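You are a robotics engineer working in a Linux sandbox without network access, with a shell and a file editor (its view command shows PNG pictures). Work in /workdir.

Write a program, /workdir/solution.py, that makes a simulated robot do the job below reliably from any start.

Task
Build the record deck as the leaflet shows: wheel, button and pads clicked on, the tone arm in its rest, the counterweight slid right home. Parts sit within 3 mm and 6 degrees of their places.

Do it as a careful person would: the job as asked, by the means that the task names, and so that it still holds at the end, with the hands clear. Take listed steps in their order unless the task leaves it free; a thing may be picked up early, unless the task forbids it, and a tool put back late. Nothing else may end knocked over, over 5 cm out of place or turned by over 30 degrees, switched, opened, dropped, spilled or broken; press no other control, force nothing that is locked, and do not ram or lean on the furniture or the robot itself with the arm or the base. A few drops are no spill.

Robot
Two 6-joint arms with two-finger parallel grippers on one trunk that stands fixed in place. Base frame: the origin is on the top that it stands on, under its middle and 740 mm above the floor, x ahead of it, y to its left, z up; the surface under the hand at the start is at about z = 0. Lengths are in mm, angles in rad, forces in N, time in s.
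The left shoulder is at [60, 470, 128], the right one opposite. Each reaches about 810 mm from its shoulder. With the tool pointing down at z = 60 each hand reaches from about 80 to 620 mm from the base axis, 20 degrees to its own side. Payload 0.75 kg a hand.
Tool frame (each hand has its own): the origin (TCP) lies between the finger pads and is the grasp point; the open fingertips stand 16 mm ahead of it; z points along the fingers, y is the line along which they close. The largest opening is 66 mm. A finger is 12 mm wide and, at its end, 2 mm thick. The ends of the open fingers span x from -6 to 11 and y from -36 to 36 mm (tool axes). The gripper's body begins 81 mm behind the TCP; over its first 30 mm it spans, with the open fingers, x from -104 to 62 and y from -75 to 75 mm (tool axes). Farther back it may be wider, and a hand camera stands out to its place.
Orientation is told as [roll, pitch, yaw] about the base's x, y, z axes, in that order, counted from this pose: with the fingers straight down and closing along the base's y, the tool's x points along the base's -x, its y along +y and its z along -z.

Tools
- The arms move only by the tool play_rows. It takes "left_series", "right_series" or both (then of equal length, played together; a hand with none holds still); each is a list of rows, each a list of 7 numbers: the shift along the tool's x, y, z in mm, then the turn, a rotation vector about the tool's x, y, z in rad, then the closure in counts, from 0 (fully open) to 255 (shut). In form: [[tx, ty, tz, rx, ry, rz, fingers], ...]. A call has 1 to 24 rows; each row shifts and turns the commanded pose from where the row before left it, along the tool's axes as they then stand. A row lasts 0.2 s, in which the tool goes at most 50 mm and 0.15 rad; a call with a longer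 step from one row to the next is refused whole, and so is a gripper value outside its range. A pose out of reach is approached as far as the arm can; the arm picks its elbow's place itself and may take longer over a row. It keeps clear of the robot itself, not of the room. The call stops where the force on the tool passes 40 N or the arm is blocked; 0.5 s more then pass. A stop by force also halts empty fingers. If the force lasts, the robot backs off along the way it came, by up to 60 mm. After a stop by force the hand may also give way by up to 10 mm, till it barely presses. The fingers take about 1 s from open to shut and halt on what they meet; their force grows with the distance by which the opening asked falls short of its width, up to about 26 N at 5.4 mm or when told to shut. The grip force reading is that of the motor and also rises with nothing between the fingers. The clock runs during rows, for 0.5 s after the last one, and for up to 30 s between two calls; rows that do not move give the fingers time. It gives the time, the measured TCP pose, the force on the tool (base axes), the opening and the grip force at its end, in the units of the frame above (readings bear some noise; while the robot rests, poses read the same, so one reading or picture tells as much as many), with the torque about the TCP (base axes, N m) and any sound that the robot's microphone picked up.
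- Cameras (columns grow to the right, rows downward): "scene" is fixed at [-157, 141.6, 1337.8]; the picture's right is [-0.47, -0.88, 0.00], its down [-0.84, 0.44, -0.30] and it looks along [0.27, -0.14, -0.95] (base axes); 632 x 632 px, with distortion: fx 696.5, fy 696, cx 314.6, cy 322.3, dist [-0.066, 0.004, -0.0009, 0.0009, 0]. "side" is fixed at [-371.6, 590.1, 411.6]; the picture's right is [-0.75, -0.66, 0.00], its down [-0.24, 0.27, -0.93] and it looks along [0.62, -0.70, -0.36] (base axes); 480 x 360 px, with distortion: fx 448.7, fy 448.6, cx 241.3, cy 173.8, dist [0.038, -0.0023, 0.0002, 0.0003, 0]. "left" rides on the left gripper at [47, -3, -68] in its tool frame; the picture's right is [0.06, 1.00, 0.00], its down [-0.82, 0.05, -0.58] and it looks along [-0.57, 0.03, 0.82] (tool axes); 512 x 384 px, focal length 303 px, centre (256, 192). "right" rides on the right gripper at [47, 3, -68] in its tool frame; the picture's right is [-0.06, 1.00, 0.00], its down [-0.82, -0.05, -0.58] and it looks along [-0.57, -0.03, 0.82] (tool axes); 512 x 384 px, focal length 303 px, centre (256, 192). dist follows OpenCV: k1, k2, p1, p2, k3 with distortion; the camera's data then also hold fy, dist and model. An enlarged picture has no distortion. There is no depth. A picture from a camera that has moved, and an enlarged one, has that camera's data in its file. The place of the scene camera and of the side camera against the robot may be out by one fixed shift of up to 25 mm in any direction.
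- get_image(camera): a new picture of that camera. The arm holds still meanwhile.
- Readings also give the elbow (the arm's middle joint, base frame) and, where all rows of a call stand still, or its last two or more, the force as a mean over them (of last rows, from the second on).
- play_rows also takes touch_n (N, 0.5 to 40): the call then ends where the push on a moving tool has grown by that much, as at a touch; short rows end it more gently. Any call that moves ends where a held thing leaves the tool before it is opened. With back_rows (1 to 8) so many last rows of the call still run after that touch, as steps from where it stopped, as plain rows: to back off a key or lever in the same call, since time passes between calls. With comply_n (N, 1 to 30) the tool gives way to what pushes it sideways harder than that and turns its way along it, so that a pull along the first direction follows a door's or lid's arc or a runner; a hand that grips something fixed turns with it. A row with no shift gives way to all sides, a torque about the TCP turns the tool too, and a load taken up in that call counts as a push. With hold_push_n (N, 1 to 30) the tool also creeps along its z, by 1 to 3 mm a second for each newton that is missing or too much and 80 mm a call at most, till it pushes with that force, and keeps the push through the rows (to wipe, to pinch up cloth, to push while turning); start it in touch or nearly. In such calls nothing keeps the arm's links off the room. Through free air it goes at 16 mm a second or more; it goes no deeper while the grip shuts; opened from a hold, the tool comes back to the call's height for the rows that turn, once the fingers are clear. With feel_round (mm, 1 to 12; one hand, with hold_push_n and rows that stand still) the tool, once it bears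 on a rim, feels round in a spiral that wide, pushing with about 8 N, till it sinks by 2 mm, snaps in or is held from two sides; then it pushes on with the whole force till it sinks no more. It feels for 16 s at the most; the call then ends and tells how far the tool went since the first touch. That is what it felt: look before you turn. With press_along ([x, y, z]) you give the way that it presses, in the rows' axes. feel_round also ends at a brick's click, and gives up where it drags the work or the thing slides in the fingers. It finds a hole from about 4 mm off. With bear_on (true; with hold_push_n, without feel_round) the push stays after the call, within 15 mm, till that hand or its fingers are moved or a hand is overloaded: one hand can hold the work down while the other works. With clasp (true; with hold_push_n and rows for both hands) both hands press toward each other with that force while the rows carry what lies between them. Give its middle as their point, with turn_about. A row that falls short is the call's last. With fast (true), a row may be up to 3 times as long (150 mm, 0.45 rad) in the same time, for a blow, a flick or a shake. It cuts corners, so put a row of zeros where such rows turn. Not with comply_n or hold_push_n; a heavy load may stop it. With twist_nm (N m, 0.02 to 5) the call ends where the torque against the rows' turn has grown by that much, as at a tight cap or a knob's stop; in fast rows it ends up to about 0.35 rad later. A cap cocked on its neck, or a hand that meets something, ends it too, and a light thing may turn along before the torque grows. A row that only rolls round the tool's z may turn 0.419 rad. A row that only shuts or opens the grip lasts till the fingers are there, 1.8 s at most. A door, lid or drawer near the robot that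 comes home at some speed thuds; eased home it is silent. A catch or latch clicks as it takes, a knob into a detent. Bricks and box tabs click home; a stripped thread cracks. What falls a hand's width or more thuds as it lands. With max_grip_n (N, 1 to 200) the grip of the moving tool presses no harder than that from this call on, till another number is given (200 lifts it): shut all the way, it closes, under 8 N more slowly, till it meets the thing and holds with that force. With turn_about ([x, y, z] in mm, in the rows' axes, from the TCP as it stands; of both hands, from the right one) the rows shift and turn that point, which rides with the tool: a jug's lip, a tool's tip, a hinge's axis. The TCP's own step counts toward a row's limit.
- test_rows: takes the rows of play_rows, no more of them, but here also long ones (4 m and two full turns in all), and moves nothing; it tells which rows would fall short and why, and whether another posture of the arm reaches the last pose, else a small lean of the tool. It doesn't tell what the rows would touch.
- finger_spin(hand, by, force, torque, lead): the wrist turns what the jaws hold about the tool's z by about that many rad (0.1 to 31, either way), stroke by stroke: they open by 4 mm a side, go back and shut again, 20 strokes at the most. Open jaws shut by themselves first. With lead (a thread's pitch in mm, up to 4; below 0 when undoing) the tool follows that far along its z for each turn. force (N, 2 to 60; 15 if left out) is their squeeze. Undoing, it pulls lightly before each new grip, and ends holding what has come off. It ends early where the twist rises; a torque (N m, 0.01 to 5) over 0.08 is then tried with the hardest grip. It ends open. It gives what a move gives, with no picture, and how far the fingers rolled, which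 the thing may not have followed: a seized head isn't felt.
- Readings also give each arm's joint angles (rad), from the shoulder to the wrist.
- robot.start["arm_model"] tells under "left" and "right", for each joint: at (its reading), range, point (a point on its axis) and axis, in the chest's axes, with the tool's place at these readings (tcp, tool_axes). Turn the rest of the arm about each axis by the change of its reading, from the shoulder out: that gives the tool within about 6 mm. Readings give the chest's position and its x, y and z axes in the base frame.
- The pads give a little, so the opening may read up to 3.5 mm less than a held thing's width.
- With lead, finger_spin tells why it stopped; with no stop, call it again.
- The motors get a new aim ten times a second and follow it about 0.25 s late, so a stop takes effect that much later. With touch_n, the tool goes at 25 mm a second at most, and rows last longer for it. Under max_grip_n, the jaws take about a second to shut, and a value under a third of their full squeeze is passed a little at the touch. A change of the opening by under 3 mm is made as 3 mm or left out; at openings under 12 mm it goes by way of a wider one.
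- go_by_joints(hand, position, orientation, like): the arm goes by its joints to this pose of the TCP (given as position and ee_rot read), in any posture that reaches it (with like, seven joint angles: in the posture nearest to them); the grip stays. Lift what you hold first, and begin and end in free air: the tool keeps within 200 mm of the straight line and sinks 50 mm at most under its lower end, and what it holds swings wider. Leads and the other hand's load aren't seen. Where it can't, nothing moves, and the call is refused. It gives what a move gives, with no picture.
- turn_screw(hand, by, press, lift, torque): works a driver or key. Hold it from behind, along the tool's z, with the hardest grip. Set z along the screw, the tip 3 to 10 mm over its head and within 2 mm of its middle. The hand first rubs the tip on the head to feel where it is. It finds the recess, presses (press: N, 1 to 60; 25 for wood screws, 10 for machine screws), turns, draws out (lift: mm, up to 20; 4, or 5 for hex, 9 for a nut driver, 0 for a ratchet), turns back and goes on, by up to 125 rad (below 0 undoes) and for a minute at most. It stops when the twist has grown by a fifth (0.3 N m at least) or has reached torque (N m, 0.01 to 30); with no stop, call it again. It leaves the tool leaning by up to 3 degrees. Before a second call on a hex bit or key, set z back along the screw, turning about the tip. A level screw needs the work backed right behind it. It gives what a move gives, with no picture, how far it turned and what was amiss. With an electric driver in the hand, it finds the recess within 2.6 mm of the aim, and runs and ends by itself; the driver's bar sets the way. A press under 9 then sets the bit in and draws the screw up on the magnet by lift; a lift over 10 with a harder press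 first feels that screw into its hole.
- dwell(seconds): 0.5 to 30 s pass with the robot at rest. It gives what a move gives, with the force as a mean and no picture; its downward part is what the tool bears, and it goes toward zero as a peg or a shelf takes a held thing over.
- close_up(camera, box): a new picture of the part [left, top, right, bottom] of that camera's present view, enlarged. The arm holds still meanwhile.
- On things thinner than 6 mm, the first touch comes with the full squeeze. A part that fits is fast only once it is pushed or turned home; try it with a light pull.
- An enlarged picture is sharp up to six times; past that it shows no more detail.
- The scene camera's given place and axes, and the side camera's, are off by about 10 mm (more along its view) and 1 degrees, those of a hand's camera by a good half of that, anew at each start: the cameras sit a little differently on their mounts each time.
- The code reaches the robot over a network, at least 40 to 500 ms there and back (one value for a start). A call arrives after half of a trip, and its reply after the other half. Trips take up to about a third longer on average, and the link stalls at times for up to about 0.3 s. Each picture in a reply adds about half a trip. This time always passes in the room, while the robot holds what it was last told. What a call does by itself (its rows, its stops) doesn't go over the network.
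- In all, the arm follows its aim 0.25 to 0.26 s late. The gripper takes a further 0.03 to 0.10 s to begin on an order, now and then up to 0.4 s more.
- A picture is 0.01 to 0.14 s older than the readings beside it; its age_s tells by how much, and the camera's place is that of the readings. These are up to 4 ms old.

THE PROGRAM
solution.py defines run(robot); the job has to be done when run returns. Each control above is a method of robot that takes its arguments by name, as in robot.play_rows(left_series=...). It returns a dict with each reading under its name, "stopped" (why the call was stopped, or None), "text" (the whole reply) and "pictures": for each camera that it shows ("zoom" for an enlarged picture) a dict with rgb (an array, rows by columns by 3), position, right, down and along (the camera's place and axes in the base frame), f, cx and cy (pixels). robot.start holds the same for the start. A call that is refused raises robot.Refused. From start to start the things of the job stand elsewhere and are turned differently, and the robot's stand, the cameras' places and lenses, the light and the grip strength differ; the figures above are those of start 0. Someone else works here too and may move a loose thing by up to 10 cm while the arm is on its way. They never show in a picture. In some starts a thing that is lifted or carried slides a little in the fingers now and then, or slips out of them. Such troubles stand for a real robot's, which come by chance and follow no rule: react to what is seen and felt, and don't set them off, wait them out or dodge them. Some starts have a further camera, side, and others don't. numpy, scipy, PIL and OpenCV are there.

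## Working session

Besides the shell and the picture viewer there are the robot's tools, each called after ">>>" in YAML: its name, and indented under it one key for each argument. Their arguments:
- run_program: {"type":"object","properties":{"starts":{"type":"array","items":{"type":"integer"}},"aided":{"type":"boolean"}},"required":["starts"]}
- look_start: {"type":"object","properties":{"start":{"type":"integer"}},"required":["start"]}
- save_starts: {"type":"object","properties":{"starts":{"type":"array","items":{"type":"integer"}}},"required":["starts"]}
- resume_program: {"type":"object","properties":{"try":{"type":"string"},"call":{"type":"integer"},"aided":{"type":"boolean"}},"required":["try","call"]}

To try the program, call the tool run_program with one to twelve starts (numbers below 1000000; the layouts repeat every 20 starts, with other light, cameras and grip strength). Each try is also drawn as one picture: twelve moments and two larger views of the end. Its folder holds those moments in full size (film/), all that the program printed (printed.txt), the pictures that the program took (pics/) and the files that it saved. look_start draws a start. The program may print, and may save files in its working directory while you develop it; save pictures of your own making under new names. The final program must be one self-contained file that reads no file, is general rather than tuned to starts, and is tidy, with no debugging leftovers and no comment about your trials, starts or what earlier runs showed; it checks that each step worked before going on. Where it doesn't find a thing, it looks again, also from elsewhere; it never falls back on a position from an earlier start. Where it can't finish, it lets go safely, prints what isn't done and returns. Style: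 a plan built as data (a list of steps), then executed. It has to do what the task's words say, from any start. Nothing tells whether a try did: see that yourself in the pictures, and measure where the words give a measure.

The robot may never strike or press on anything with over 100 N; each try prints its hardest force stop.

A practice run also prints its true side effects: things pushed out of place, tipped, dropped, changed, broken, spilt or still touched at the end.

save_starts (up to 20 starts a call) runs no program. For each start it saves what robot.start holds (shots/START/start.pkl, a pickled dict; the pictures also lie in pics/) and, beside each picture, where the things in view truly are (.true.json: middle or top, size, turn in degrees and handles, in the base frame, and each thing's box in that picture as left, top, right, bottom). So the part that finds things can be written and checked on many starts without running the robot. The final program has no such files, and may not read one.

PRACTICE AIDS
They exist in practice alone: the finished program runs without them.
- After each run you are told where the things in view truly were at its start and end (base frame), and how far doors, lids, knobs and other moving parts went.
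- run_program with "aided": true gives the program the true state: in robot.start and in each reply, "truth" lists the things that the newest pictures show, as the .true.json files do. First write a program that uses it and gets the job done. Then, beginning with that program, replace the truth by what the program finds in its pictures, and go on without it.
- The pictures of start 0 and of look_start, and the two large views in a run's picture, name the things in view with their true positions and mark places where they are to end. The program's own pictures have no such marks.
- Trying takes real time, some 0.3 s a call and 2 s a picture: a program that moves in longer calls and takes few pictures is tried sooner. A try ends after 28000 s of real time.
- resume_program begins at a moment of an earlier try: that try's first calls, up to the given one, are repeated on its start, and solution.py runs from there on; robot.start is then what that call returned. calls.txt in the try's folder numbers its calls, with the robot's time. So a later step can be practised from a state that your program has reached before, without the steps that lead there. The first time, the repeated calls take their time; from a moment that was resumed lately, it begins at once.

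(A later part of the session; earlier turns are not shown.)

```bash
cd /workdir; cat src/85_work.py
```

```text
# ---------------------------------------------------------------- putting one part in its place

PAD_POINT = np.array([PAD_MIDDLE, 0, 10.0])
SEARCH = np.mgrid[-3.5:3.6:0.25, -3.5:3.6:0.25].reshape(2, -1).T
GIVE = 12.0
LOOSE_PIECES = ("platter", "tone arm")
PRESS_LEANS = np.array([0, 10, -10, 20, -20]) * DEG


def touching(point, rotation, opening):
    """The tool's pose with this rotation at which the lowest end of its fingertips is at a point."""
    corners = finger_ends(opening).corners @ rotation.T
    return pose(point - corners[corners[:, 2] < corners[:, 2].min() + 0.6].mean(axis=0), rotation)


def likeliest_mouth(stops):
    """Where a mouth truly is, given where a part's end came to a stop: near the low stops, away from the high ones."""
    belief = (1 + (SEARCH ** 2).sum(axis=1) / 2) ** -1.5
    for stop in stops:
        ways = np.linalg.norm(SEARCH - stop[:2], axis=1)
        is_low = stop[2] < np.median([other[2] for other in stops]) - 0.5
        belief *= 0.3 + (ramp(ways, 1.6, 0.6) if is_low else ramp(ways, 0.6, 1.4))
    return SEARCH[belief.argmax()]


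class Fitter:
    """Does one step of the plan."""

    def __init__(self, shop, step):
        self.shop, self.bench, self.hands = shop, shop.bench, shop.hands
        self.step, self.kind = step, kind_of(step.part)
        self.part, self.receiver = self.bench[step.part], self.bench[step.onto]
        self.is_on = self.clicked = False
        self.tips, self.tried, self.stops, self.presses = step.onto == "platter", [], [], 0

    @property
    def seat(self):
        return self.receiver.T @ self.step.seat

    @property
    def mouth(self):
        """Where the part's end begins to slide onto its seat."""
        return self.seat @ pose(self.step.depth * Z)

    def target(self):
        way_out = self.seat[:3, 2]
        return Station([self.seat @ spin for spin in self.kind.turns], self.bench.relief(self.part), way_out,
                       min(10, self.step.depth - 6) if way_out[2] > 0.9 else 0)

    def fetch(self):
        """Takes the part in a grasp in which it can be seated; it may be set down and taken anew for that."""
        for _ in range(5):
            target = self.target()
            source = Station(self.kind.aliases(self.part.T), target.relief, shunned=self.tried)
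            carry, is_direct = next_carry(self.hands, self.kind, source, target)
            if carry is None:
                raise Setback("no hand can take it")
            hand = self.take(carry)
            if hand and is_direct:
                return hand
            if hand:
                self.set_down(hand, self.kind.aliases(carry.leave.part))
        raise Setback("it can't be turned the right way")

    def take(self, carry):
        """Gives the hand that has taken the part, or None if a close look shows that the grasp won't do."""
        hand, part = carry.hand, self.part
        part.T = carry.take.part
        self.tried.append(carry.take.q)
        hand.set_opening(carry.take.opening)
        self.shop.go(hand, part.T @ carry.grasp.tool @ pose(-HOVER * Z), carry.take.q)
        self.shop.confirm(part, hand)
        if (angle_between(part.T[:3, 2], carry.take.part[:3, 2]) > 20 * DEG
                or Station([part.T], self.bench.relief(part)).hold(hand, carry.grasp) is None):
            return None
        tool = part.T @ carry.grasp.tool
        hand.move((tool @ pose(-16 * Z), 60), (tool, 30))
        hand.set_opening(0)
        if abs(hand.opening + 1.5 - carry.grasp.width) > 3:
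            self.let_go(hand, carry.take.opening)
            raise Setback("the fingers didn't close on it")
        hand.load, hand.load_pose = part, inv(hand.tool) @ part.T
        hand.move((shifted(hand.tool, 18 * Z), 25), loose=hand.light_joints(Z))
        hand.move((shifted(hand.tool, 30 * Z), 60))
        self.inspect(hand, firm=False)
        self.tried.pop()
        self.stops.clear()
        return hand

    def inspect(self, hand, firm=True):
        """Measures how the part sits in the fingers, in which it may have slid or swung."""
        shape = pad_shape(hand.opening + 1.3) if self.part.shape is PAD else self.part.shape
        view = hand.look(around(apply(hand.held, shape.corners), 9))
        T, axes, pivot = view.tool @ hand.load_pose, np.kron(np.eye(2), view.tool[:3, :3]), apply(view.tool, PAD_POINT)
        slack = axes @ np.diag(np.r_[2, 0.8, 2, np.array([2, 4, 2]) * DEG] ** 2) @ axes.T

        def settled(start, looseness=1.0):
            return fit(shape, start, [view], slack * looseness ** 2, 3 * looseness, 0.5, about=pivot)

        def slid(angle):
            swung = nudged(T, np.r_[0, 0, 0, across * angle * DEG], pivot)
            return slide(shape, [shifted(swung, depth * along + aside * np.cross(across, along))
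                                 for depth in (0, -5, 5, 10) for aside in range(-9, 10, 3)], view, 1.8, 0.7)

        across = view.tool[:3, 1]
        along = unit(view.camera[:3, 2] - across * (across @ view.camera[:3, 2]))
        far = max((settled(slid(angle)) for angle in (0, 9, -9, 19, -19, 30, -30)), key=lambda f: f.evidence)
        rated = [(0, settled(far.T)), (11, settled(T))] + [(12.5, settled(T, 0.1))] * firm
        best = max(rated, key=lambda r: r[0] + r[1].evidence)[1]
        if best.support < 0.3:
            raise Setback("it isn't seen in the fingers")
        hand.load_pose = inv(view.tool) @ best.T
        return best

    def hold_for(self, hand, station):
        hold = len(station.poses) and station.hold(hand, Grasp(inv(hand.load_pose), hand.opening + 1.5, 0))
        if not hold:
            raise Setback("it can't be brought there as it is held")
        return hold

    def set_down(self, hand, poses):
        hold = self.hold_for(hand, Station(poses, self.bench.relief(self.part), Z, 4))
        tool = shifted(hold.part @ inv(hand.load_pose), hold.short * Z)
        self.shop.go(hand, shifted(tool, 40 * Z), hold.q)
        hand.move((shifted(tool, 10 * Z), 60), (tool, 20))
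        self.let_go(hand, hold.opening)
        self.part.T = hold.part
        self.shop.confirm(self.part, hand)

    def let_go(self, hand, opening):
        if hand.load:
            self.part.T = hand.held
        hand.set_opening(opening)
        hand.load = None
        hand.move((hand.tool @ pose(-12 * Z), 30), (hand.tool @ pose(-HOVER * Z), 80))

    def sight(self, hand, hold):
        """Looks past the load at the seat, and notes where the thing that has it stands."""
        mouth, R = self.mouth[:3, 3], (hold.part @ inv(hand.load_pose))[:3, :3]
        relief, body, outlook = self.bench.relief(self.part), hand.body(), hand.outlook()
        for ahead, aside in itertools.product((105, 130, 160), (30, -30, 45, -45, 60, -60, 80, -80)):
            T = pose(mouth - R @ (8, aside, ahead), R)
            if (hand.posture(T, hold.q) is not None and relief.gap(apply(T, body), 11) > 12
                    and outlook.shows(outlook.pixels(apply(inv(T), around(mouth, 7)))).all()):
                break
        else:
            return
        self.shop.go(hand, T, hold.q)
        self.refit(hand, hand.look(), hand.look(around(mouth, 24)))

    def refit(self, hand, *views):
        for view in views if hand.load else ():
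            view.cover(self.part.shape, view.tool @ hand.load_pose)
        self.shop.refit(self.receiver, views, self.mouth[:3, 3], hand.load)

    def insert(self, hand):
        """Slips the part onto its seat, slides it home as far as the fingers have room, and lets go.

        A pad is left loose on its pin, by which it turns the platter back to its place.
        """
        for count in range(8):
            if count % 4 == 0 or self.step.onto in LOOSE_PIECES:
                self.sight(hand, self.hold_for(hand, self.target()))
            hold = self.hold_for(hand, self.target())
            spin, axis = inv(self.seat) @ hold.part, self.seat[:3, 2]
            aim = pose((*likeliest_mouth(self.stops), 0)) @ spin
            self.shop.go(hand, shifted(self.mouth @ aim @ inv(hand.load_pose), 22 * axis), hold.q)
            self.inspect(hand)
            hand.move((shifted(self.mouth @ aim @ inv(hand.load_pose), 6 * axis), 25))
            if self.slip_on(hand, aim):
                break
            hand.move((shifted(hand.tool, 20 * axis), 25))
            self.inspect(hand)
        else:
            raise Setback("it doesn't slip onto its seat")
        self.is_on = True
        if self.tips:
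            self.bench.place("platter", self.bench.home("platter"))
            hand.settle(hand.load_pose, self.seat)
        else:
            grip, force = pose(apply(inv(hand.load_pose), PAD_POINT)[2] * Z), 18 if axis[2] > 0.9 else 7
            end = self.seat @ pose((hold.short or -GIVE * self.step.clicks) * Z) @ spin
            hand.drive(hand.load_pose @ grip, end @ grip, force, not self.kind.is_round)
        self.let_go(hand, hold.opening)

    def slip_on(self, hand, aim):
        """Brings the part's end through the mouth, at a pose in its frame; tells whether it went in.

        The hand goes on, and follows the end sideways, for as long as that sinks.
        """
        with_turn, goal = not self.kind.is_round, self.mouth @ aim
        hand.settle(hand.load_pose, goal, with_turn)
        for stroke in range(8):
            before, is_firm = hand.miss(hand.load_pose, goal), stroke > 0 and not self.tips
            end = goal @ pose((*before[:2] * is_firm / 2, min(-3.5, before[2] - 3)))
            push = min(2 * stroke, 4) * is_firm * (before[2] < 0)
            hand.ease(*hand.correction(hand.load_pose, end, with_turn), 9, hand.bend_for(-push * goal[:3, 2], goal[:3, 3]))
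            height = hand.miss(hand.load_pose, goal)[2]
            if height < -1.7 - self.tips:
                self.inspect(hand)
                if self.tips:
                    self.refit(hand, hand.look())
                miss = hand.miss(hand.load_pose, self.mouth @ aim)
                if norm(miss[:2]) > (5 if miss[2] < -3.5 else 2.8) or goal[2, 3] - self.mouth[2, 3] > 4:
                    return False
                if miss[2] < -1.5 - self.tips / 2:
                    return True
            if height > before[2] - 0.15:
                self.stops += [hand.miss(hand.load_pose, self.mouth)] * (not self.tips)
                if stroke >= 2:
                    break
        return False

    def standing_out(self, hand):
        """Looks how far the part stands out from its place; None if it isn't on its seat."""
        step, shape = self.step, self.part.shape
        view = hand.look(around(apply(self.seat, shape.corners), step.depth / 2 + 10))
        if step.onto in LOOSE_PIECES:
            self.refit(hand, hand.look())
        home, axis, hidden = self.seat, self.seat[:3, 2], hidden_by(self.bench.others(self.part))
        slack = spread(0.5, 1.5 * DEG, 1e-4 if self.kind.is_round else 3 * DEG, axis, 2)
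        T, support, *_ = max((fit(shape, shifted(home, out * axis), [view], slack, 1.5, 0.6, hidden)
                             for out in np.arange(0, step.depth, 2.5)), key=lambda f: f.evidence)
        miss = difference(inv(home) @ T, np.eye(4))
        if support < 0.25 or norm(miss[:2]) > 2 or norm(miss[3:5]) > 4.5 * DEG:
            return None
        self.part.T = home @ pose(miss[2] * Z, turn(miss[5] * Z))
        return miss[2]

    def touches(self, poses, grasps, relief, hands):
        """The cheapest way for one of some hands to bring its empty fingers into one of some grasps, or None."""
        return next(iter(Station(poses, relief, Z, shunned=self.tried).offers(hands, grasps)), None)

    def approach(self, touch, beside=()):
        """Brings a hand to 6 mm above a touch; gives the touched frame in the tool's."""
        if touch is None:
            raise Setback("no hand can press it")
        hand, tool = touch.hand, touch.take.part @ touch.grasp.tool
        self.tried.append(touch.take.q)
        hand.set_opening(touch.take.opening)
        self.shop.go(hand, tool @ pose(-HOVER * Z), touch.take.q, beside)
        hand.move((shifted(tool, 14 * Z), 80), (shifted(tool, 6 * Z), 40))
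        self.tried.pop()
        return inv(touch.grasp.tool)

    @staticmethod
    def withdraw(hand):
        hand.move((shifted(hand.tool, 10 * Z), 40), (shifted(hand.tool, 10 * Z) @ pose(-45 * Z), 80))

    def crown_touch(self, hands, beside=()):
        opening, top = self.kind.crown
        grasps = [Grasp(touching((0, 0, 0), turn(Y * lean) @ TOOL_DOWN, opening), opening - 9, 3 * abs(lean))
                  for lean in PRESS_LEANS]
        spins = HALF_TURNS if self.part.shape is REST else ANY_TURN
        return self.touches([self.part.T @ pose(top * Z) @ spin for spin in spins], grasps,
                            self.bench.relief(self.part, beside=beside), hands)

    def press(self, out, touch, beside=()):
        """Presses on the part with two fingertips till it clicks or goes no farther; gives the hand."""
        rider, hand, crown = self.approach(touch, beside), touch.hand, touch.take.part
        hand.settle(rider, crown)
        hand.heard_click = False
        hand.drive(rider, crown @ pose(-(out + GIVE) * Z), 26)
        self.withdraw(hand)
        return hand

    def press_braced(self, out):
        """Presses a pad while the other hand holds down the platter's rim across from it; gives a hand that looks on."""
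        level = self.bench.home("platter")
        across = heading(self.receiver.T @ self.step.seat) + math.pi
        rim = pose(level[:3, 3], turn(Z * across)) @ pose((82, 0, 13.3))
        grasps = [Grasp(touching((0, 0, 0), turn(Y * lean * DEG) @ turn(Z * spin * DEG) @ TOOL_DOWN, 2), -7,
                        abs(spin) / 90 + (28 - lean) / 6) for lean in (16, 28) for spin in range(-90, 91, 30)]
        pairs = []
        for holder, presser in itertools.permutations(self.hands):
            brace = self.touches([rim], grasps, self.bench.relief(self.receiver), [holder])
            arm = brace and holder.as_things(brace.take.q)
            touch = brace and self.crown_touch([presser], arm)
            if touch:
                pairs.append((brace.cost + touch.cost, brace, touch, arm))
        _, brace, touch, arm = min(pairs, key=lambda pair: pair[0], default=(None,) * 4)
        rider = self.approach(brace)
        brace.hand.settle(rider, rim)
        brace.hand.heard_click = False
        brace.hand.drive(rider, rim, 5)
        brace.hand.stiffen(-14 * Z)
        self.shop.park(self.press(out, touch, arm), arm)
        brace.hand.drive(rider, rim, 5)
        self.withdraw(brace.hand)
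        return self.shop.face(self.mouth[:3, 3])

    def pinch(self, middle, width, *pinched):
        """Closes the fingers along a frame's y axis, their tips at its origin, and opens them again; gives the hand."""
        grasps = [Grasp(pose(rotation=turn(Y * lean) @ TOOL_DOWN) @ pose((-FINGER_MIDDLE, 0, -PAD_END)), width, abs(lean))
                  for lean in PRESS_LEANS]
        touch = self.touches([middle @ half for half in HALF_TURNS], grasps, self.bench.relief(*pinched), self.hands)
        rider, hand = self.approach(touch), touch.hand
        hand.settle(rider, touch.take.part)
        hand.move((touch.take.part @ inv(rider), 25))
        hand.set_opening(0)
        return hand

    def squeeze(self, out):
        """Pinches the weight and the tone arm's hub together, so that nothing pushes the deck; gives the hand."""
        width = min(FULL_OPENING - 9, 34 + 1.5 * out)
        middle = self.receiver.T @ pose((6 + max(out / 4, out + 17 - width / 2), 0, 13.3), turn(Z * math.pi / 2))
        hand = self.pinch(middle, width, self.part, self.receiver)
        hand.ease(np.zeros(6), hand.light_joints(Z))
        self.let_go(hand, width + 9)
        return hand

    def true_up(self):
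        """Turns the platter back to its place by pinching this pad, while it is seen to be off."""
        for _ in range(4):
            yaw = turn_of(inv(self.bench.home("platter")) @ self.receiver.T)[2]
            if abs(yaw) < 1.5 * DEG:
                return
            stroke = float(np.clip(yaw, -12 * DEG, 12 * DEG))
            level = self.bench.home("platter") @ pose(rotation=turn(Z * (yaw - stroke)))
            width = 24 + 2 * abs(stroke) * norm(self.step.seat[:2, 3])
            self.let_go(self.pinch(level @ self.step.seat @ pose(4 * Z), width, self.part), width + 9)
            self.bench.place("platter", level)
            hand = self.shop.face(self.mouth[:3, 3])
            self.refit(hand, hand.look())

    def is_home(self, out):
        """A part that should click has to be heard or pressed twice, and the weight has to be squeezed."""
        if self.step.clicks:
            return out < 2.2 and (self.clicked or self.presses > 1)
        if self.presses or self.step.part in self.bench.seated:
            return out < 2.2
        return out < 1 and self.kind.crown is not None

    def secure(self, hand):
        """Presses the part till it is home."""
        for is_last in (False, False, False, True):
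            self.clicked |= any(either.heard_click for either in self.hands)
            out = self.standing_out(hand)
            if out is None:
                hand = self.shop.face(self.mouth[:3, 3], 150)
                out = self.standing_out(hand)
            if out is None:
                self.is_on = False
                raise Setback("it isn't on its seat")
            if self.is_home(out):
                self.part.T, self.bench.seated[self.step.part] = self.seat, self.step
                return
            if is_last:
                raise Setback("it doesn't go home")
            if self.tips:
                hand = self.press_braced(out)
            else:
                hand = self.press(out, self.crown_touch(self.hands)) if self.kind.crown else self.squeeze(out)
            self.presses += 1

    def back_off(self):
        """Draws the hands back after a setback; gives the one that still has the part, or None."""
        keeper = None
        for hand in self.hands:
            hand.anchor()
            if hand.load:
                hand.set_opening(0)
                self.part.T = hand.held
            if hand.load and hand.opening < 3:
                fall = 0 if self.is_on else self.bench.relief(self.part).gap(self.part.corners, 0)
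                hand.load, self.part.T = None, shifted(self.part.T, -fall * Z)
            if hand.load and not self.is_on:
                way = self.seat[:3, 2] if norm(hand.held[:3, 3] - self.mouth[:3, 3]) < 12 else Z
                hand.move((shifted(hand.tool, 20 * way), 20), loose=hand.light_joints(way))
                keeper = hand
            elif hand.load or self.bench.relief().gap(apply(hand.tool, hand.body()), 18) < 20:
                self.let_go(hand, hand.opening + 10 * (hand.closure == 255 and hand.opening > 3))
        return keeper

    def put_aside(self, hand):
        """Sets the part down on a free spot, in a way in which it rests or else as it is held."""
        relief = self.bench.relief(self.part)
        try:
            self.set_down(hand, [A for T in stopovers(relief, hand, self.kind) for A in self.kind.aliases(T)])
        except Setback:
            if hand.load is None:
                raise
            attitudes = [spin @ pose(rotation=hand.held[:3, :3]) for spin in ANY_TURN]
            self.set_down(hand, [shifted(T, spot - apply(T, self.kind.middle) * (1, 1, 0) - apply(T, self.part.shape.corners)[:, 2].min() * Z)
                                 for spot in free_spots(relief, hand, 30) for T in attitudes])

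    def recover(self, persist):
        """Gets ready for a new attempt, with the part as it is if asked to persist; gives the hand to go on with."""
        hand = self.back_off()
        if hand:
            with contextlib.suppress(Setback):
                self.inspect(hand)
                if persist:
                    return hand
            return self.put_aside(hand)
        if not self.is_on:
            Survey(self.shop).locate(self.part)
            miss = difference(inv(self.seat) @ self.kind.aliases(self.part.T)[0], np.eye(4))
            self.is_on = persist and norm(miss[:2]) < 2.5 and -4 < miss[2] < self.step.depth
        return self.shop.face(self.mouth[:3, 3]) if self.is_on else None

    def attempt(self, work, attempts=7):
        """Does some work, which is given a hand, anew after each setback."""
        for count in range(attempts):
            try:
                return work(self.recover(persist=count % 2 == 1) if count else None)
            except (Setback, self.shop.robot.Refused) as why:
                print(f"{self.step.part}: {why}")
        with contextlib.suppress(Setback):
            hand = self.back_off()
            if hand:
                self.put_aside(hand)
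        raise Setback(f"the {self.step.part} can't be put in its place")

    def fit_part(self, hand):
        if not self.is_on:
            self.bench.seated.pop(self.step.part, None)
            hand = hand or self.fetch()
            self.clicked, self.presses = False, 0
            for either in self.hands:
                either.heard_click = False
            self.insert(hand)
        self.secure(hand)

    def review(self, hand):
        """Looks once more whether the part is in its place, and puts that right if it isn't."""
        self.fit_part(hand or (self.shop.face(self.mouth[:3, 3]) if self.is_on else None))
        if self.tips:
            self.true_up()
```

```bash
cd /workdir; cat src/00_head.py src/50_parts.py src/75_plan.py src/80_shop.py src/90_run.py
```

```text
import collections
import contextlib
import functools
import itertools
import math
import re

import cv2
import numpy as np
from scipy.spatial.transform import Rotation
# ---------------------------------------------------------------- the kit and the gripper

RED, BRASS, BLACK, GREY, CREAM, STEEL = range(6)


def turned(*sections, start=0.0, low=0.0, high=0.0, **more):
    """A stack of cylinders, each given as (radius, top z), with chamfers at its low and high end."""
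    profile = []
    for radius, top in sections:
        profile += [(radius, start), (radius, top)]
        start = top
    if low:
        r, z = profile[0]
        profile[:1] = [(r - low, z), (r, z + low)]
    if high:
        r, z = profile[-1]
        profile[-1:] = [(r, z - high), (r - high, z)]
    return Lathe(profile, **more)


def ring(radius, x, y):
    return Lathe([(radius, 0)] * 2, place=pose((x, y, 0)))


def pad_shape(width):
    """A rubber pad, squashed to a width."""
    return Shape(turned((11, 12.1), high=1.5, rims=[(3.2, 0)], place=np.diag([1, min(1, width / 22), 1, 1]), paint=RED))


BEARING_AT, PILLAR_AT, REST_AT = (0, 35), (45, -95), (-35, -95)
WHEEL_AT, BUTTON_AT = (71.6, 106.7), (-79.15, -56)
DECK_HEIGHT = 38.0
THIRDS = [pose(rotation=turn(Z * k * 120 * DEG)) for k in range(3)]

PLINTH = Shape(block((-100, -135, -22), (100, 135, 0)),
               ring(8.5, *BEARING_AT), ring(6.1, *PILLAR_AT), ring(5.14, *REST_AT),
               *[turned((9, 2.6), (3, 14), high=1.2, place=pose((*at, 0))) for at in (WHEEL_AT, BUTTON_AT)])
BEARING = Shape(turned((7.9, 22), (12, 31), low=0.8, rims=[(5.35, 31), (4.2, 29.8), (4.2, 0)], bore=4.1, paint=BRASS))
SPINDLE = Shape(turned((4, 31), (10, 39), (3.5, 73), low=0.8, high=1.7, paint=STEEL))
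WHEEL = Shape(turned((7, 16), rims=[(3.2, 0)], paint=BRASS), turned((11.5, 30), start=16, high=0.8, paint=BLACK))
BUTTON = Shape(turned((13, 17), high=1.5, rims=[(3.2, 0)], paint=CREAM))
PLATTER = Shape(turned((88, 13.8), rims=[(76.7, 0), (76.7, 13.8)], bore=76.65, paint=STEEL),
                turned((17, 14), rims=[(3.6, 14)], bore=3.55, paint=STEEL),
                *[block((14, -7.5, 0), (77.5, 7.5, 13.8), place=third, paint=STEEL) for third in THIRDS],
                *[turned((3, 21), start=13.8, high=1, place=third @ pose((56, 0, 0))) for third in THIRDS])
PAD = pad_shape(22)
REST = Shape(turned((5, 21), (8, 56), low=0.8, paint=GREY), block((-4, -8.5, 56), (4, 8.5, 63.6), paint=GREY),
             block((-4, -8.5, 63.6), (4, -5, 72), paint=GREY), block((-4, 5, 63.6), (4, 8.5, 72), paint=GREY))
PILLAR = Shape(turned((5.9, 22), (12, 28), (9, 60), low=1, paint=BLACK), turned((3, 72), start=60, high=1.5))
TONE_ARM = Shape(turned((11, 20), high=1.5, paint=STEEL),
                 turned((4, 34), start=9, place=pose((0, 0, 8), swing(Z, X)), paint=STEEL),
                 turned((3.5, 116), start=9, place=pose((0, 0, 8), swing(Z, -X)), paint=STEEL),
                 block((-142, -7.8, 8), (-114.2, 7.8, 12), paint=BLACK), block((-140, -5, -3), (-122, 5, 8)))
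WEIGHT = Shape(turned((11.4, 12), rims=[(5.2, 0), (4.2, 1), (5.2, 12), (4.2, 11)], bore=4.1, paint=BRASS))

BOARD = block((-140, -110, 0), (140, 110, 8))
LEFT_BOARD = Shape(BOARD, turned((15, 20), start=8, place=pose((40, 0, 0))))
RIGHT_BOARD = Shape(BOARD, *[turned((r, top), start=8, rims=[(r - 5.3, top)], bore=r - 5.4, place=pose((x, 75, 0)))
                             for x, r, top in ((-100, 14, 18), (-35, 10, 24), (30, 12, 22), (95, 11, 22))],
                    turned((8, 22), start=8, place=pose((60, -65, 0))), block((-25, -75, 8), (-15, -55, 26)),
                    *[block((-25, y, 26), (-15, y + 5, 33)) for y in (-75, -60)],
                    *[block((63, y - 2, 8), (87, y + 2, 11)) for y in (17, -7)])
TABLE = Shape(block((-100, -545, -1), (650, 545, 0)))
POST = Shape(turned((52, 15), (34, 600)))
ARM_BASE = Shape(turned((105, 25), (78, 175)))


class Ramp(Prism):
    """A prism that rises along x; its pieces are slices, so that a relief shows the slope."""

    def pieces(self):
        front, back = self.corners[[0, 1, 4, 5]], self.corners[[2, 3, 6, 7]]
        cuts = np.linspace(front, back, 33)
        return (np.vstack(pair) for pair in zip(cuts, cuts[1:]))


LEAFLET = Shape(Ramp([(x, y, z + lift) for lift in (-3, 0) for x, z in ((-97, 5), (87, 265)) for y in (-210, 210)]),
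                block((-97, -210, 0), (97, 210, 2)))


class FingerEnd(Prism):
    """The last stretch of a finger, whose upper border is no edge."""

    def outline(self, eye, step):
        points, tangents = super().outline(eye, step)
        real = points[:, 2] > self.corners[0, 2] + 0.1
        return points[real], tangents[real]


def finger_pair(kind, opening, upper, lower):
    """Two mirrored prisms between sections given as (z, inner x from, to, inner y, outer x from, to, outer y)."""
    return [kind([(x, side * (opening / 2 + y), z) for z, x0, x1, inner, u0, u1, outer in (upper, lower)
                  for x, y in ((x0, inner), (u0, outer), (x1, inner), (u1, outer))]) for side in (-1, 1)]


FINGER_TIP = (14.8, -1.5, 8.9, 0, -1.5, 8.9, 0.5)
FINGER_WAIST = (-8, -10.5, 16, 2.6, -9, 13.6, 10.3)
FINGER_ROOT = (-52, -29, 30, 6, -25, 26, 28)


def finger_ends(opening):
    return Shape(*finger_pair(FingerEnd, opening, FINGER_WAIST, FINGER_TIP))


@functools.lru_cache(64)
def fingers(opening):
    return Shape(*finger_pair(Prism, opening, FINGER_WAIST, FINGER_TIP),
                 *finger_pair(Prism, opening, FINGER_ROOT, FINGER_WAIST))


PALM_BOXES = np.array([[(-29, -75, -100), (29, 75, -56)], [(-104, -22, -138), (-25, 22, -92)],
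                       [(25, -12, -93), (65, 12, -68)], [(-28, -35, -215), (28, 35, -100)]])
PALM = Shape(*[block(low, high) for low, high in PALM_BOXES])
# ---------------------------------------------------------------- the leaflet's steps

# A part goes onto another, to a seat in that one's frame, by sliding a depth along the seat's z axis.
Step = collections.namedtuple("Step", "part onto seat depth clicks", defaults=[False])

PLAN = [
    Step("bearing", "plinth", pose((*BEARING_AT, -21.4)), 21.4),
    Step("spindle", "bearing", pose((0, 0, 0.5)), 30.5),
    Step("wheel", "plinth", pose((*WHEEL_AT, 3.2)), 10.8, clicks=True),
    Step("button", "plinth", pose((*BUTTON_AT, 3.2)), 10.8, clicks=True),
    Step("platter", "spindle", pose((0, 0, 39)), 34),
    Step("pad 1", "platter", THIRDS[0] @ pose((56, 0, 13.8)), 7.2, clicks=True),
    Step("pad 2", "platter", THIRDS[2] @ pose((56, 0, 13.8)), 7.2, clicks=True),
    Step("pad 3", "platter", THIRDS[1] @ pose((56, 0, 13.8)), 7.2, clicks=True),
    Step("rest", "plinth", pose((*REST_AT, -21.4)), 21.4),
    Step("pillar", "plinth", pose((*PILLAR_AT, -21.4)), 21.4),
    Step("tone arm", "pillar", pose((0, 0, 60)), 12),
    Step("weight", "tone arm", pose((11, 0, 8), swing(Z, X)), 23),
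]


def kind_of(name):
    return KINDS[name.rstrip(" 123")]
# ---------------------------------------------------------------- the robot at its bench

PARKED = {"left": pose((330, 560, 260), TOOL_DOWN), "right": pose((330, -560, 260), TOOL_DOWN)}
# By how much a piece of the deck may have tilted and turned since it was last seen.
PLAY = {"plinth": (1e-4, 0.6 * DEG), "platter": (1.2 * DEG, 2 * DEG), "tone arm": (1e-4, 0.6 * DEG)}


class Shop:
    """Both hands and what is known of the bench."""

    def __init__(self, robot):
        self.robot, self.bench = robot, Bench()
        self.hands = [Hand(robot, name) for name in SHOULDER]

    def park(self, hand, beside=()):
        if norm(hand.tool[:3, 3] - PARKED[hand.name][:3, 3]) > 40:
            hand.transit(hand.posture(PARKED[hand.name]), self.bench.relief(hand.load, beside=beside))

    def go(self, hand, T, near=None, beside=()):
        """Takes a hand to a pose, beside the other arm if that is given, or else with that one out of the way."""
        q = hand.posture(T, near)
        if q is None:
            raise Setback(f"the {hand.name} arm can't get there")
        for other in self.hands:
            if other is not hand and not beside:
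                self.park(other)
        hand.transit(q, self.bench.relief(hand.load, beside=beside))

    def calibrate(self):
        """Has each hand look at the plinth from several sides, and from more of them while its views disagree."""
        calibration, unsure = Calibration(self.hands, self.bench["plinth"].T), self.hands
        for farther in (0, 30, 60):
            for hand, ((x, y), yaw, lean, distance) in itertools.product(unsure, CALIBRATION_VIEWS):
                point = apply(self.bench["plinth"].T, (x, y if hand.name == "left" else -y, 0))
                with contextlib.suppress(Setback):
                    self.go(hand, hand.viewpoint(point, (yaw + farther / 3) * DEG, lean * DEG, distance + farther))
                    calibration.views.append((hand, hand.look()))
            unsure = calibration.work_out()
            if not unsure:
                for name in ("plinth", *FURNITURE):
                    self.bench.place(name, calibration.plinth @ inv(calibration.guess) @ self.bench[name].T)
                return
        raise Setback("the hands' cameras can't be calibrated")

    def face(self, point, distance=190):
        """Takes the nearer hand, opened wide, to where its camera looks down on a point; gives that hand."""
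        relief = self.bench.relief()
        for hand in sorted(self.hands, key=lambda hand: norm(point - SHOULDER[hand.name])):
            for lean, yaw, farther in itertools.product((-15, 5, 25, -35), (0, 40, -40, 90, -90), (0, 40)):
                T = hand.viewpoint(point, yaw * DEG, lean * DEG, distance + farther)
                q = hand.posture(T)
                if q is not None and strain(q) < 2 and hand.is_clear(q, q, relief, 18, 22):
                    hand.set_opening(FULL_OPENING)
                    self.go(hand, T)
                    return hand
        raise Setback("no hand can look there")

    def confirm(self, part, hand):
        """Measures a loose part from where the hand is; it has to be about where it was thought to be, either way round."""
        view, kind = hand.look(around(part.corners, 10)), kind_of(part.name)
        hidden, middle = hidden_by(self.bench.others(part)), part.corners.mean(axis=0)
        upright = abs(part.T[2, 2]) > 0.999
        slack = spread(3, (0.4 if upright else 3) * DEG, (1e-4 if upright and kind.is_round else 4 * DEG), rise=1.2)

        def settled(T):
            starts = (T, slide(part.shape, [T], view, 10, 0.7, hidden))
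            return max((fit(part.shape, start, [view], slack, 3, 0.6, hidden, middle) for start in starts),
                       key=lambda f: f.evidence)

        rated = [(10, settled(part.T))] + ([(0, settled(part.T @ kind.flip))] if kind.is_round else [])
        best = max(rated, key=lambda r: r[0] + r[1].evidence)[1]
        if best.support < 0.35:
            raise Setback("it isn't where it was")
        part.T = best.T

    def refit(self, thing, views, point, *ignored):
        """Measures anew where a piece of the deck is near a point, in one view after another; the deck shifts with it.

        The platter may have tipped toward that point.
        """
        hidden, T = hidden_by(self.bench.others(thing, *ignored)), thing.T
        tilt, yaw = PLAY.get(thing.name, (1e-4, 1e-4))
        about, starts = apply(inv(T), point), [T]
        if thing.name == "platter":
            axis, about = unit(np.cross(Z, about)), np.zeros(3)
            starts = [T @ pose(rotation=turn(axis * angle * DEG)) for angle in (0, -2.5, 2.5, 5)]
        for view in views:
            settled = functools.partial(fit, thing.shape, views=[view], slack=spread(1.5, tilt, yaw, rise=0.6),
                                        step=0.8, hidden=hidden, about=apply(T, about))
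            best = max((settled(start, reach=2) for start in starts), key=lambda f: f.evidence)
            if best.support < 0.4 and view is views[0]:
                turns = [T @ pose(rotation=turn(Z * k * yaw)) for k in range(-6, 7)]
                start = level_with(T, slide(thing.shape, turns, view, 15, 1, hidden), view)
                best = max(best, settled(start, reach=3), key=lambda f: f.evidence)
            if best.support < 0.2:
                raise Setback(f"the {thing.name} isn't where it was")
            T, starts, tilt, yaw = best.T, [best.T], min(tilt, 0.1 * DEG), min(yaw, 0.2 * DEG)
        shift = (T[:3, 3] - thing.T[:3, 3]) * (1, 1, 0)
        self.bench.place("plinth", shifted(self.bench["plinth"].T, shift))
        self.bench.place(thing.name, pose(thing.T[:3, 3], T[:3, :3]))
# ---------------------------------------------------------------- the job

# These carry other parts, which hide them and show whether they are in place.
CARRIERS = ("bearing", "spindle", "pillar")


def run(robot):
    shop = Shop(robot)
    try:
        survey = Survey(shop)
        survey.overview()
        shop.calibrate()
        survey.take_stock()
        fitters = [Fitter(shop, step) for step in PLAN]
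        for fitter in fitters:
            fitter.attempt(fitter.fit_part)
        for fitter in fitters:
            if fitter.step.part not in CARRIERS:
                fitter.attempt(fitter.review)
        print("The deck is built.")
    except (Setback, robot.Refused) as why:
        undone = [step.part for step in PLAN if step.part not in shop.bench.seated]
        print(f"Stopped, as {why}. Not in place: {', '.join(undone) or 'nothing that is known'}.")
    for hand in shop.hands:
        with contextlib.suppress(Setback, robot.Refused):
            shop.park(hand)
```

```bash
cd /workdir; cat src/82_survey.py src/55_bench.py dev/trace.py
```

```text
# ---------------------------------------------------------------- finding out where everything is

TABLE_SPOTS = np.array([(x, y, 0.0) for x in range(-20, 661, 20) for y in range(-560, 561, 20)])
# What has to be kept clear of before it has been seen: parts anywhere, and something tall at the far side.
ANY_PART = block((-100, -700, 0), (790, 700, 90))
ANY_STAND = block((600, -330, 0), (790, 330, 280))
# Where the other big things are looked for, from the plinth; how far round that; the support that they need.
FURNITURE = {"left board": (LEFT_BOARD, (30, 280), 90, 0.45), "right board": (RIGHT_BOARD, (30, -280), 90, 0.4),
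             "leaflet": (LEAFLET, (290, 0), 150, 0.3)}
# What one more view of a spot is worth, by the number of views that show it already.
VIEW_WORTH = np.array([1, 0.3, 0.06, 0.02])


def in_sight(view, points, relief):
    """Which points a view shows from steeply above, with nothing in the way."""
    rays = (view.eye - points) / (view.eye - points)[:, 2:]
    seen = view.shows(view.pixels(points), 12) & (np.hypot(rays[:, 0], rays[:, 1]) < 0.9)
    for rise in (12, 25, 50, 90, 160, 240):
        seen &= relief.under(points + rise * rays, 2) < points[:, 2] + rise
    return seen


class Survey:
    """Looks over the bench, and keeps the top views that it has taken."""

    def __init__(self, shop):
        self.shop, self.bench, self.views = shop, shop.bench, []

    def look_over(self, points, weights, count, distance=330):
        """Takes up to so many top views, from where they show most that is new of some weighted points."""
        relief, sights, offers = self.bench.relief(), self.bench.relief(self.bench.get("unseen")), []
        for hand in self.shop.hands:
            hand.set_opening(FULL_OPENING)
            outlook = hand.outlook()
            for x, y, yaw in itertools.product(range(100, 581, 80), range(-560, 561, 80), (0, 50, -50)):
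                T = hand.viewpoint(np.array([x, y, 0]), yaw * DEG, -15 * DEG, distance)
                q, outlook.camera = hand.posture(T), T @ hand.mount()
                if q is not None and strain(q) < 2 and hand.is_clear(q, q, relief, 18, 22):
                    offers.append((hand, T, outlook.eye, in_sight(outlook, points, sights)))
        eyes, chosen = [view.eye for view in self.views], []
        counts = sum((in_sight(view, points, sights) for view in self.views if view.eye[2] < distance),
                     np.zeros(len(points), int))
        for _ in range(count):
            worth = weights * VIEW_WORTH[np.minimum(counts, 3)]
            offers = [offer for offer in offers if all(norm(offer[2] - eye) > 80 for eye in eyes)]
            best = max(offers, key=lambda offer: worth @ offer[3], default=None)
            if best is None or worth @ best[3] < 0.005 * weights.sum():
                break
            eyes, chosen, counts = eyes + [best[2]], chosen + [best], counts + best[3]
        for hand, T, *_ in sorted(chosen, key=lambda offer: (offer[0].name, offer[2][1])):
            with contextlib.suppress(Setback):
                self.shop.go(hand, T)
                self.views.append(hand.mosaic())

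    def look_round(self, things, reach, count, **options):
        """Looks over the table within a reach of some things, the nearest part of it first."""
        points = TABLE_SPOTS + np.outer(self.bench.relief(self.bench.get("unseen")).under(TABLE_SPOTS, 0) + 12, Z)
        ways = [np.linalg.norm(np.maximum(abs(points - thing.corners.mean(axis=0)) - np.ptp(thing.corners, axis=0) / 2, 0)[:, :2], axis=1)
                for thing in things]
        weights = ramp(np.min(ways, axis=0), reach, reach / 3)
        self.look_over(points[weights > 0], weights[weights > 0], count, **options)

    def lay_out(self):
        """Tells whether the plinth, the boards and the leaflet are each found, roughly, in one of the views."""
        def found(name, shape, near, reach, support):
            rough = [(sweep(shape, near, [view], reach, 15 * DEG, 5).T, view) for view in self.views]
            best, view = max(((sweep(shape, T, [view], 30, 4 * DEG, 3, rise=20), view) for T, view in rough),
                             key=lambda pair: pair[0].evidence)
            if best.support > support:
                self.bench.add(name, shape, level_with(near, best.T, view))
            return best.support > support

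        return found("plinth", PLINTH, pose((300, 0, DECK_HEIGHT)), 170, 0.48) and all(
            found(name, shape, self.bench["plinth"].T @ pose((*place, -DECK_HEIGHT)), *more)
            for name, (shape, place, *more) in FURNITURE.items())

    def overview(self):
        """Finds the big things with the scene camera, or else with the hands from high above."""
        self.bench.add("post", POST, np.eye(4))
        self.bench.add("unseen", Shape(ANY_PART, ANY_STAND), np.eye(4))
        for hand in self.shop.hands:
            self.bench.add(hand.name + " base", ARM_BASE, pose(SHOULDER[hand.name] * (1, 1, 0)))
        for hand in self.shop.hands:
            with contextlib.suppress(Setback):
                self.shop.park(hand)
        height, width = np.shape(self.shop.robot.start["pictures"]["scene"]["rgb"])[:2]
        picture = self.shop.robot.close_up(camera="scene", box=[0, 0, width, height])["pictures"]["zoom"]
        self.views.append(top_view([View(picture)], np.array([-50, -650]), np.array([1050, 650]), 0.7))
        for _ in range(3):
            if self.lay_out():
                self.views.clear()
                return self.bench.add("unseen", Shape(ANY_PART), np.eye(4))
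            self.look_round([Thing("middle", PLINTH, pose((350, 0, 0)))], 400, 3, distance=430)
        raise Setback("the plinth, the boards and the leaflet aren't all seen")

    def find(self, parts, near):
        """Finds loose parts in views taken ever farther round some things, each in two views if that can be had.

        Gives those that stay missing.
        """
        unseen = self.bench.get("unseen")
        for reach, count in ((170, 3), (220, 4), (400, 5), (900, 6), (900, 6), (0, 0)):
            missing, leads = place_parts(parts, self.bench.others(*parts, unseen), self.views)
            self.bench.update((part.name, part) for part in parts if part not in missing)
            if missing:
                if leads:
                    self.look_over(np.array(leads), np.ones(len(leads)), min(count, 2), distance=240)
                if count:
                    self.look_round(near, reach, count)
                continue
            middles, sights = np.array([part.corners.mean(axis=0) for part in parts]), self.bench.relief(*parts, unseen)
            seldom, before = sum(in_sight(view, middles, sights) for view in self.views) < 2, len(self.views)
            if seldom.any() and 0 < reach < 900:
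                self.look_over(middles[seldom], np.ones(seldom.sum()), min(count, seldom.sum()))
            if len(self.views) == before:
                break
            parts = list(itertools.compress(parts, seldom))
        return missing

    def measure(self, thing):
        """Fits a board or the leaflet to the views, in which it may lie far from where it seemed to be."""
        swept = functools.partial(sweep, thing.shape, views=self.views, hidden=hidden_by([self.bench["plinth"]]))
        rough = swept(swept(thing.T, reach=90, yaw=5 * DEG, step=4).T, reach=25, yaw=DEG, step=3).T
        best = max((swept(T, reach=14, yaw=1.5 * DEG, step=2) for T in (thing.T, rough)), key=lambda f: f.evidence)
        thing.T = best.T if best.support > 0.28 else thing.T

    def take_stock(self):
        """Measures the big things and finds all parts."""
        boards = [self.bench["left board"], self.bench["right board"]]
        self.look_round(boards, 170, 7)
        for name in FURNITURE:
            self.measure(self.bench[name])
        held = {name: self.bench[board].T @ place for name, (board, place, _) in HOLDERS.items()}
        missing = self.find([Thing(step.part, kind_of(step.part).shape, held.get(step.part)) for step in PLAN], boards)
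        if missing:
            raise Setback("not found: " + ", ".join(part.name for part in missing))
        del self.bench["unseen"]

    def locate(self, part):
        """Finds a part anew, and any other loose one that is seen to have left its place."""
        loose = [self.bench[step.part] for step in PLAN if step.part not in self.bench.seated and step.part != part.name]
        self.look_round([part], 150, 2)
        gone = []
        for thing in loose:
            middle, hidden = thing.corners.mean(axis=0), hidden_by(self.bench.others(thing, part))
            views = [view for view in self.views if in_sight(view, middle[None], self.bench.relief(thing, part))[0]]
            if views and fit(thing.shape, thing.T, views, spread(1.5, 2 * DEG), 2.5, 1.2, hidden, middle).support < 0.3:
                gone.append(thing)
        if part in self.find([part, *gone], [part, *gone]):
            raise Setback("it isn't found")
# ---------------------------------------------------------------- what stands on the bench

class Thing:
    def __init__(self, name, shape, T):
        self.name, self.shape, self.T = name, shape, T

    @property
    def corners(self):
        return apply(self.T, self.shape.corners)


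def around(points, margin):
    return (np.reshape(points, (-1, 1, 3)) + margin * np.vstack([np.eye(3), -np.eye(3)])).reshape(-1, 3)


def hidden_by(things):
    """A test of which points these things hide from an eye."""
    def hidden(points, eye):
        found = np.zeros(len(points), bool)
        rays = unit(eye - points)
        for thing in things:
            corners = thing.corners
            middle, radius = corners.mean(axis=0), norm(np.ptp(corners, axis=0)) / 2
            ahead = ((middle - points) * rays).sum(axis=1)
            near = (np.linalg.norm(np.cross(middle - points, rays), axis=1) < radius) & (ahead > -radius) & ~found
            if near.any():
                starts = points + rays * np.maximum(ahead - radius, 0)[:, None]
                found[near] = thing.shape.hides(apply(inv(thing.T), starts[near]), apply(inv(thing.T), eye),
                                                max(1, radius / 45))
        return found
    return hidden


class Relief:
    """How high things stand over each square millimetre of the table, widened by some margins."""

    CORNER, SIZE = np.array([-150, -750]), np.array([950, 1500])
    MARGINS = (2, 4, 7, 11, 18)

    def __init__(self, things):
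        pieces = [apply(t.T, corners) for t in things for solid in t.shape.solids for corners in solid.pieces()]
        height = np.zeros(self.SIZE[::-1], np.uint16)
        for corners in sorted(pieces, key=lambda c: c[:, 2].max()):
            hull = cv2.convexHull(np.round(corners[:, :2] - self.CORNER).astype(np.int32))
            cv2.fillConvexPoly(height, hull, max(0, round(corners[:, 2].max())))
        self.maps = {m: cv2.dilate(height, cv2.getStructuringElement(cv2.MORPH_ELLIPSE, (2 * m + 1, 2 * m + 1)))
                     for m in self.MARGINS}

    def floor(self):
        """The height of what is broad enough to lie on."""
        return cv2.erode(cv2.morphologyEx(self.maps[2], cv2.MORPH_OPEN, np.ones((41, 41))), np.ones((9, 9)))

    def under(self, points, margin):
        x, y = (points[:, :2] - self.CORNER + 0.5).astype(int).T
        return (self.maps[margin] if margin else self.floor).take(y * self.SIZE[0] + x, mode="clip").astype(float)

    def gap(self, points, margin):
        """The least height of some points over what lies within a margin of them."""
        return float((points[:, 2] - self.under(points, margin)).min())

    def room(self, points, gap=1.0):
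        """The widest margin that the points keep."""
        kept = 0
        for margin in self.MARGINS:
            if self.gap(points, margin) < gap:
                break
            kept = margin
        return kept


class Bench(dict):
    """The things on the table by their names, and the steps by which some are seated on others."""

    def __init__(self):
        super().__init__()
        self.seated = {}

    def add(self, name, shape, T):
        self[name] = Thing(name, shape, T)

    def others(self, *things):
        return [thing for thing in self.values() if thing not in things]

    def relief(self, *without, beside=()):
        return Relief([*self.others(*without), *beside])

    def home(self, name):
        """Where a seated thing belongs."""
        return self[self.seated[name].onto].T @ self.seated[name].seat

    def place(self, name, T):
        """Notes where a thing is; what is seated on it goes along."""
        change, self[name].T = T @ inv(self[name].T), T
        for step in self.seated.values():
            if step.onto == name:
                self.place(step.part, change @ self[step.part].T)


@functools.lru_cache(None)
def gripper_points(opening):
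    ends, roots = fingers(opening).solids[:2], fingers(opening).solids[2:]
    palm = [points + 3 * normals for points, normals in (solid.skin(12) for solid in PALM.solids)]
    return np.vstack([s.skin(3.5)[0] for s in ends] + [s.skin(9)[0] for s in roots] + palm)


def link_points(hand, q):
    """Points round the forearm and the wrist."""
    places = chain(hand, q)[0]
    line = np.vstack([np.linspace(places[2], places[4], 12), np.linspace(places[4], places[5], 5)[:2]])
    return (line[:, None] + 36 * np.array([X, -X, Y, -Y, -Z])).reshape(-1, 3)
# dev only: logging, snapshots, checkpoints
import pickle, time, os, sys, traceback, json
np.set_printoptions(precision=1,suppress=True,linewidth=200)
U6=np.array([1,1,1,DEG,DEG,DEG])
_LOG=open('log.txt','w',buffering=1); _D=[0]; _R=[None]; _FITS=[]; _N=[0]
CFG=json.load(open('/workdir/dev/cfg.json'))
def say(*a): _LOG.write(' '*_D[0]+' '.join(str(x) for x in a)+'\n')
def fmt(v): return '('+' '.join('%.1f'%x for x in v)+')'
class Spy:
    def __init__(s,robot): s.r=robot; s.start=robot.start; s.Refused=robot.Refused; s.n=0; s.log=[]; s.truth={}; s.clock=0; _R[0]=s
    def __getattr__(s,name):
        f=getattr(s.r,name)
        def call(**kw):
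            r=f(**kw); s.n+=1; s.clock=r.get('clock',s.clock)
            s.log.append((name,kw,{k:v for k,v in r.items() if k not in('pictures',)}))
            extra=' '.join(l for l in r['text'].split('\n') if not l.startswith(('left_','right_','chest','clock','left joints','right joints','truth','stops so far'))).strip()
            if extra and name not in('get_image','close_up'): say('#',s.n,name,'|',extra[:300])
            return r
        return call
_fit=fit
def fit(shape,T,views,*a,**k):
    r=_fit(shape,T,views,*a,**k); _FITS.append((shape,T,views,r)); return r
def snap(v,items,tag,hidden=None):
    im=np.clip(255*(v.rgb[:,:,::-1]/255)**.75,0,255).astype(np.uint8).copy()
    for shape,T in items:
        for p in seen_edges(shape,T,v,.5)[2]: x,y=np.round(p).astype(int); im[y,x]=(255,0,255)
    _N[0]+=1; n='v%03d_%s'%(_N[0],tag.replace(' ','')); cv2.putText(im,n,(4,14),0,.5,(0,255,255),1); cv2.imwrite(n+'.jpg',im)
    if CFG.get('pkl'): pickle.dump((tag,v.rgb.astype(np.uint8),v.f,v.centre,v.camera,v.covered,[T for _,T in items],getattr(v,'tool',None)),open(n+'.pkl','wb'))
def traced(cls,name,post=None,shot=False):
    f=getattr(cls,name)
    def g(self,*a,**k):
        n0=len(_FITS); r=None; err=''
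        _D[0]+=1
        try: r=f(self,*a,**k); return r
        except Setback as e: err='!! '+str(e)[:80]; raise
        finally:
            _D[0]-=1; extra=''
            if shot and len(_FITS)>n0:
                k_=[i for i,x in enumerate(_FITS[n0:]) if x[3] is r]; sh,T0,vs,(T,s,ev,_)=_FITS[n0+k_[0]] if k_ else max(_FITS[n0:],key=lambda x:x[3][2]); extra='s%.2f%s d%s'%(s,' h%d'%k_[0] if k_ else '',fmt(difference(T,_FITS[n0][1])/U6))
                tag=getattr(getattr(self,'part',None) or a[0],'name','')
                for v in vs: snap(v,[(sh,T)],tag+'_'+name)
                extra+=' v%d'%_N[0]; del _FITS[n0:]
            try: p=post(self,r,*a,**k) if post else ''
            except Exception as e: p='(post %s)'%e
            say(name,'#%d'%_R[0].n,extra,p,err)
    setattr(cls,name,g)
def _end(h,goal): return fmt(apply(inv(goal),h.held[:3,3]))+' rot'+fmt(turn_of(inv(goal)@h.held)/DEG)
def _F(h): return 'F'+fmt(h.reply[h.name+'_ft_force'])
traced(Shop,'confirm',shot=True); traced(Shop,'refit',lambda s,r,t,*a:'rot'+fmt(turn_of(t.T)/DEG),shot=True)
traced(Fitter,'inspect',lambda s,r,h,**k:'open %.1f'%h.opening,shot=True)
traced(Fitter,'standing_out',lambda s,r,h:str(r if r is None else round(r,1)),shot=True)
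traced(Fitter,'take',lambda s,r,c:'%s cost %.1f lean %.0f w%.0f op%.0f short%d tool%s'%(c.hand.name,c.cost,angle_between(c.grasp.tool[:3,2],-Z)/DEG,c.grasp.width,c.take.opening,c.leave.short,fmt(c.grasp.tool[:3,3])))
traced(Fitter,'set_down'); traced(Fitter,'press'); traced(Fitter,'press_braced'); traced(Fitter,'approach',lambda s,r,t,*a:'%s cost %.1f q%s'%(t.hand.name,t.cost,fmt(t.take.q/DEG))); traced(Fitter,'squeeze'); traced(Shop,'face')
traced(Fitter,'slip_on',lambda s,r,h,g:'%s %s %s'%(r,_path(h,h.load_pose,s.mouth@g),_F(h)))
_E=[]; _ease=Hand.ease
def _ease2(s,change,loose,rows=6,bend=0.):
    try: _ease(s,change,loose,rows,bend)
    finally: _E.append((s.tool,float(norm(np.linalg.pinv(s.levers(s.tool[:3,3])[:3].T)@(bend*STIFFNESS)))*1e3))
Hand.ease=_ease2
def _path(s,rider,goal):
    o=' '.join(fmt(apply(inv(goal),(T@rider)[:3,3]))+('%.0f'%F if F else '') for T,F in _E); del _E[:]; return o
traced(Hand,'settle',lambda s,r,rider,g,*a:_path(s,rider,g))
traced(Hand,'drive',lambda s,r,rider,g,*a:_path(s,rider,g)+' '+_F(s))
_wo=Calibration.work_out
def _wo2(s): r=_wo(s); say('cal',s.solve(),[h.name for h in r]); del _FITS[:]; return r
Calibration.work_out=_wo2
_let=Fitter.let_go
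def _let_go(s,h,o):
    if h.load: say('let go at',_end(h,s.seat),_F(h))
    _let(s,h,o)
_drive=Hand.drive
def _drive2(s,*a):
    r=_drive(s,*a)
    if CFG.get('drivepic'): snap(s.look(),[],'driven')
    return r
Hand.drive=_drive2
Fitter.let_go=_let_go
def checkpoint(shop,tag):
    st=dict(things={k:t.T for k,t in shop.bench.items()},seated=shop.bench.seated,hands=[{k:getattr(h,k) for k in('flaws','told_mount','aim','closure','trim')} for h in shop.hands],call=_R[0].n+CFG.get('base',0))
    pickle.dump(st,open('ck_%s.pkl'%tag.replace(' ',''),'wb')); say('== CHECKPOINT',tag,'call',st['call'],'clock',_R[0].clock)
def _pp(parts,known,views):
    t0=time.process_time(); r,leads=_pp0(parts,known,views); del _FITS[:]
    say('place_parts',len(views),'views; missing',[p.name for p in r],'%.0fs'%(time.process_time()-t0),' '.join(p.name+fmt(p.corners.mean(0)) for p in parts if p not in r and len(parts)<5),'leads',*map(fmt,leads)); return r,leads
_pp0=place_parts; place_parts=_pp
def pack(v): return dict(rgb=cv2.imencode('.png',np.clip(v.rgb,0,255).astype(np.uint8))[1],covered=np.packbits(v.covered),f=v.f,centre=v.centre,camera=v.camera)
def _dump(S,name,before):
    shop=S.shop; pickle.dump(dict(before=before,after={k:t.T for k,t in shop.bench.items()},seated=list(shop.bench.seated),views=[pack(v) for v in S.views],flaws=[h.flaws for h in shop.hands],mounts=[h.told_mount for h in shop.hands],start={k:v for k,v in shop.robot.start.items() if k!='pictures'}),open(name,'wb'))
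def _dumping(name,file):
    f=getattr(Survey,name)
    def g(S,*a):
        before={k:t.T for k,t in S.bench.items()}; n=_R[0].n
        try: return f(S,*a)
        finally: _dump(S,file.replace('#',str(n)),before)
    setattr(Survey,name,g)
_dumping('take_stock','survey.pkl'); _dumping('locate','locate#.pkl')
_run=run
def experiment(robot): _run(robot)
_print=print
def print(*a): say('PRINT',*a); _print(*a)
_att=Fitter.attempt
def _att2(s,work,attempts=7): say('==',s.step.part,work.__name__,'clock',_R[0].clock,'cpu %.0f'%time.process_time()); return _att(s,work,CFG.get('attempts',attempts))
Fitter.attempt=_att2
traced(Fitter,'true_up'); traced(Fitter,'pinch'); traced(Fitter,'back_off'); traced(Survey,'locate',lambda s,r,p:fmt(p.corners.mean(0))); traced(Fitter,'put_aside')
def run(robot):
    robot=Spy(robot); t0=time.time()
    try: experiment(robot)
    except Exception: say(traceback.format_exc()); print('FAILED',traceback.format_exc()[-300:])
    pickle.dump(robot.log,open('calls.pkl','wb')); import resource; say('calls',robot.n,'real',time.time()-t0,'cpu',time.process_time(),'MB',resource.getrusage(resource.RUSAGE_SELF).ru_maxrss//1024)
```

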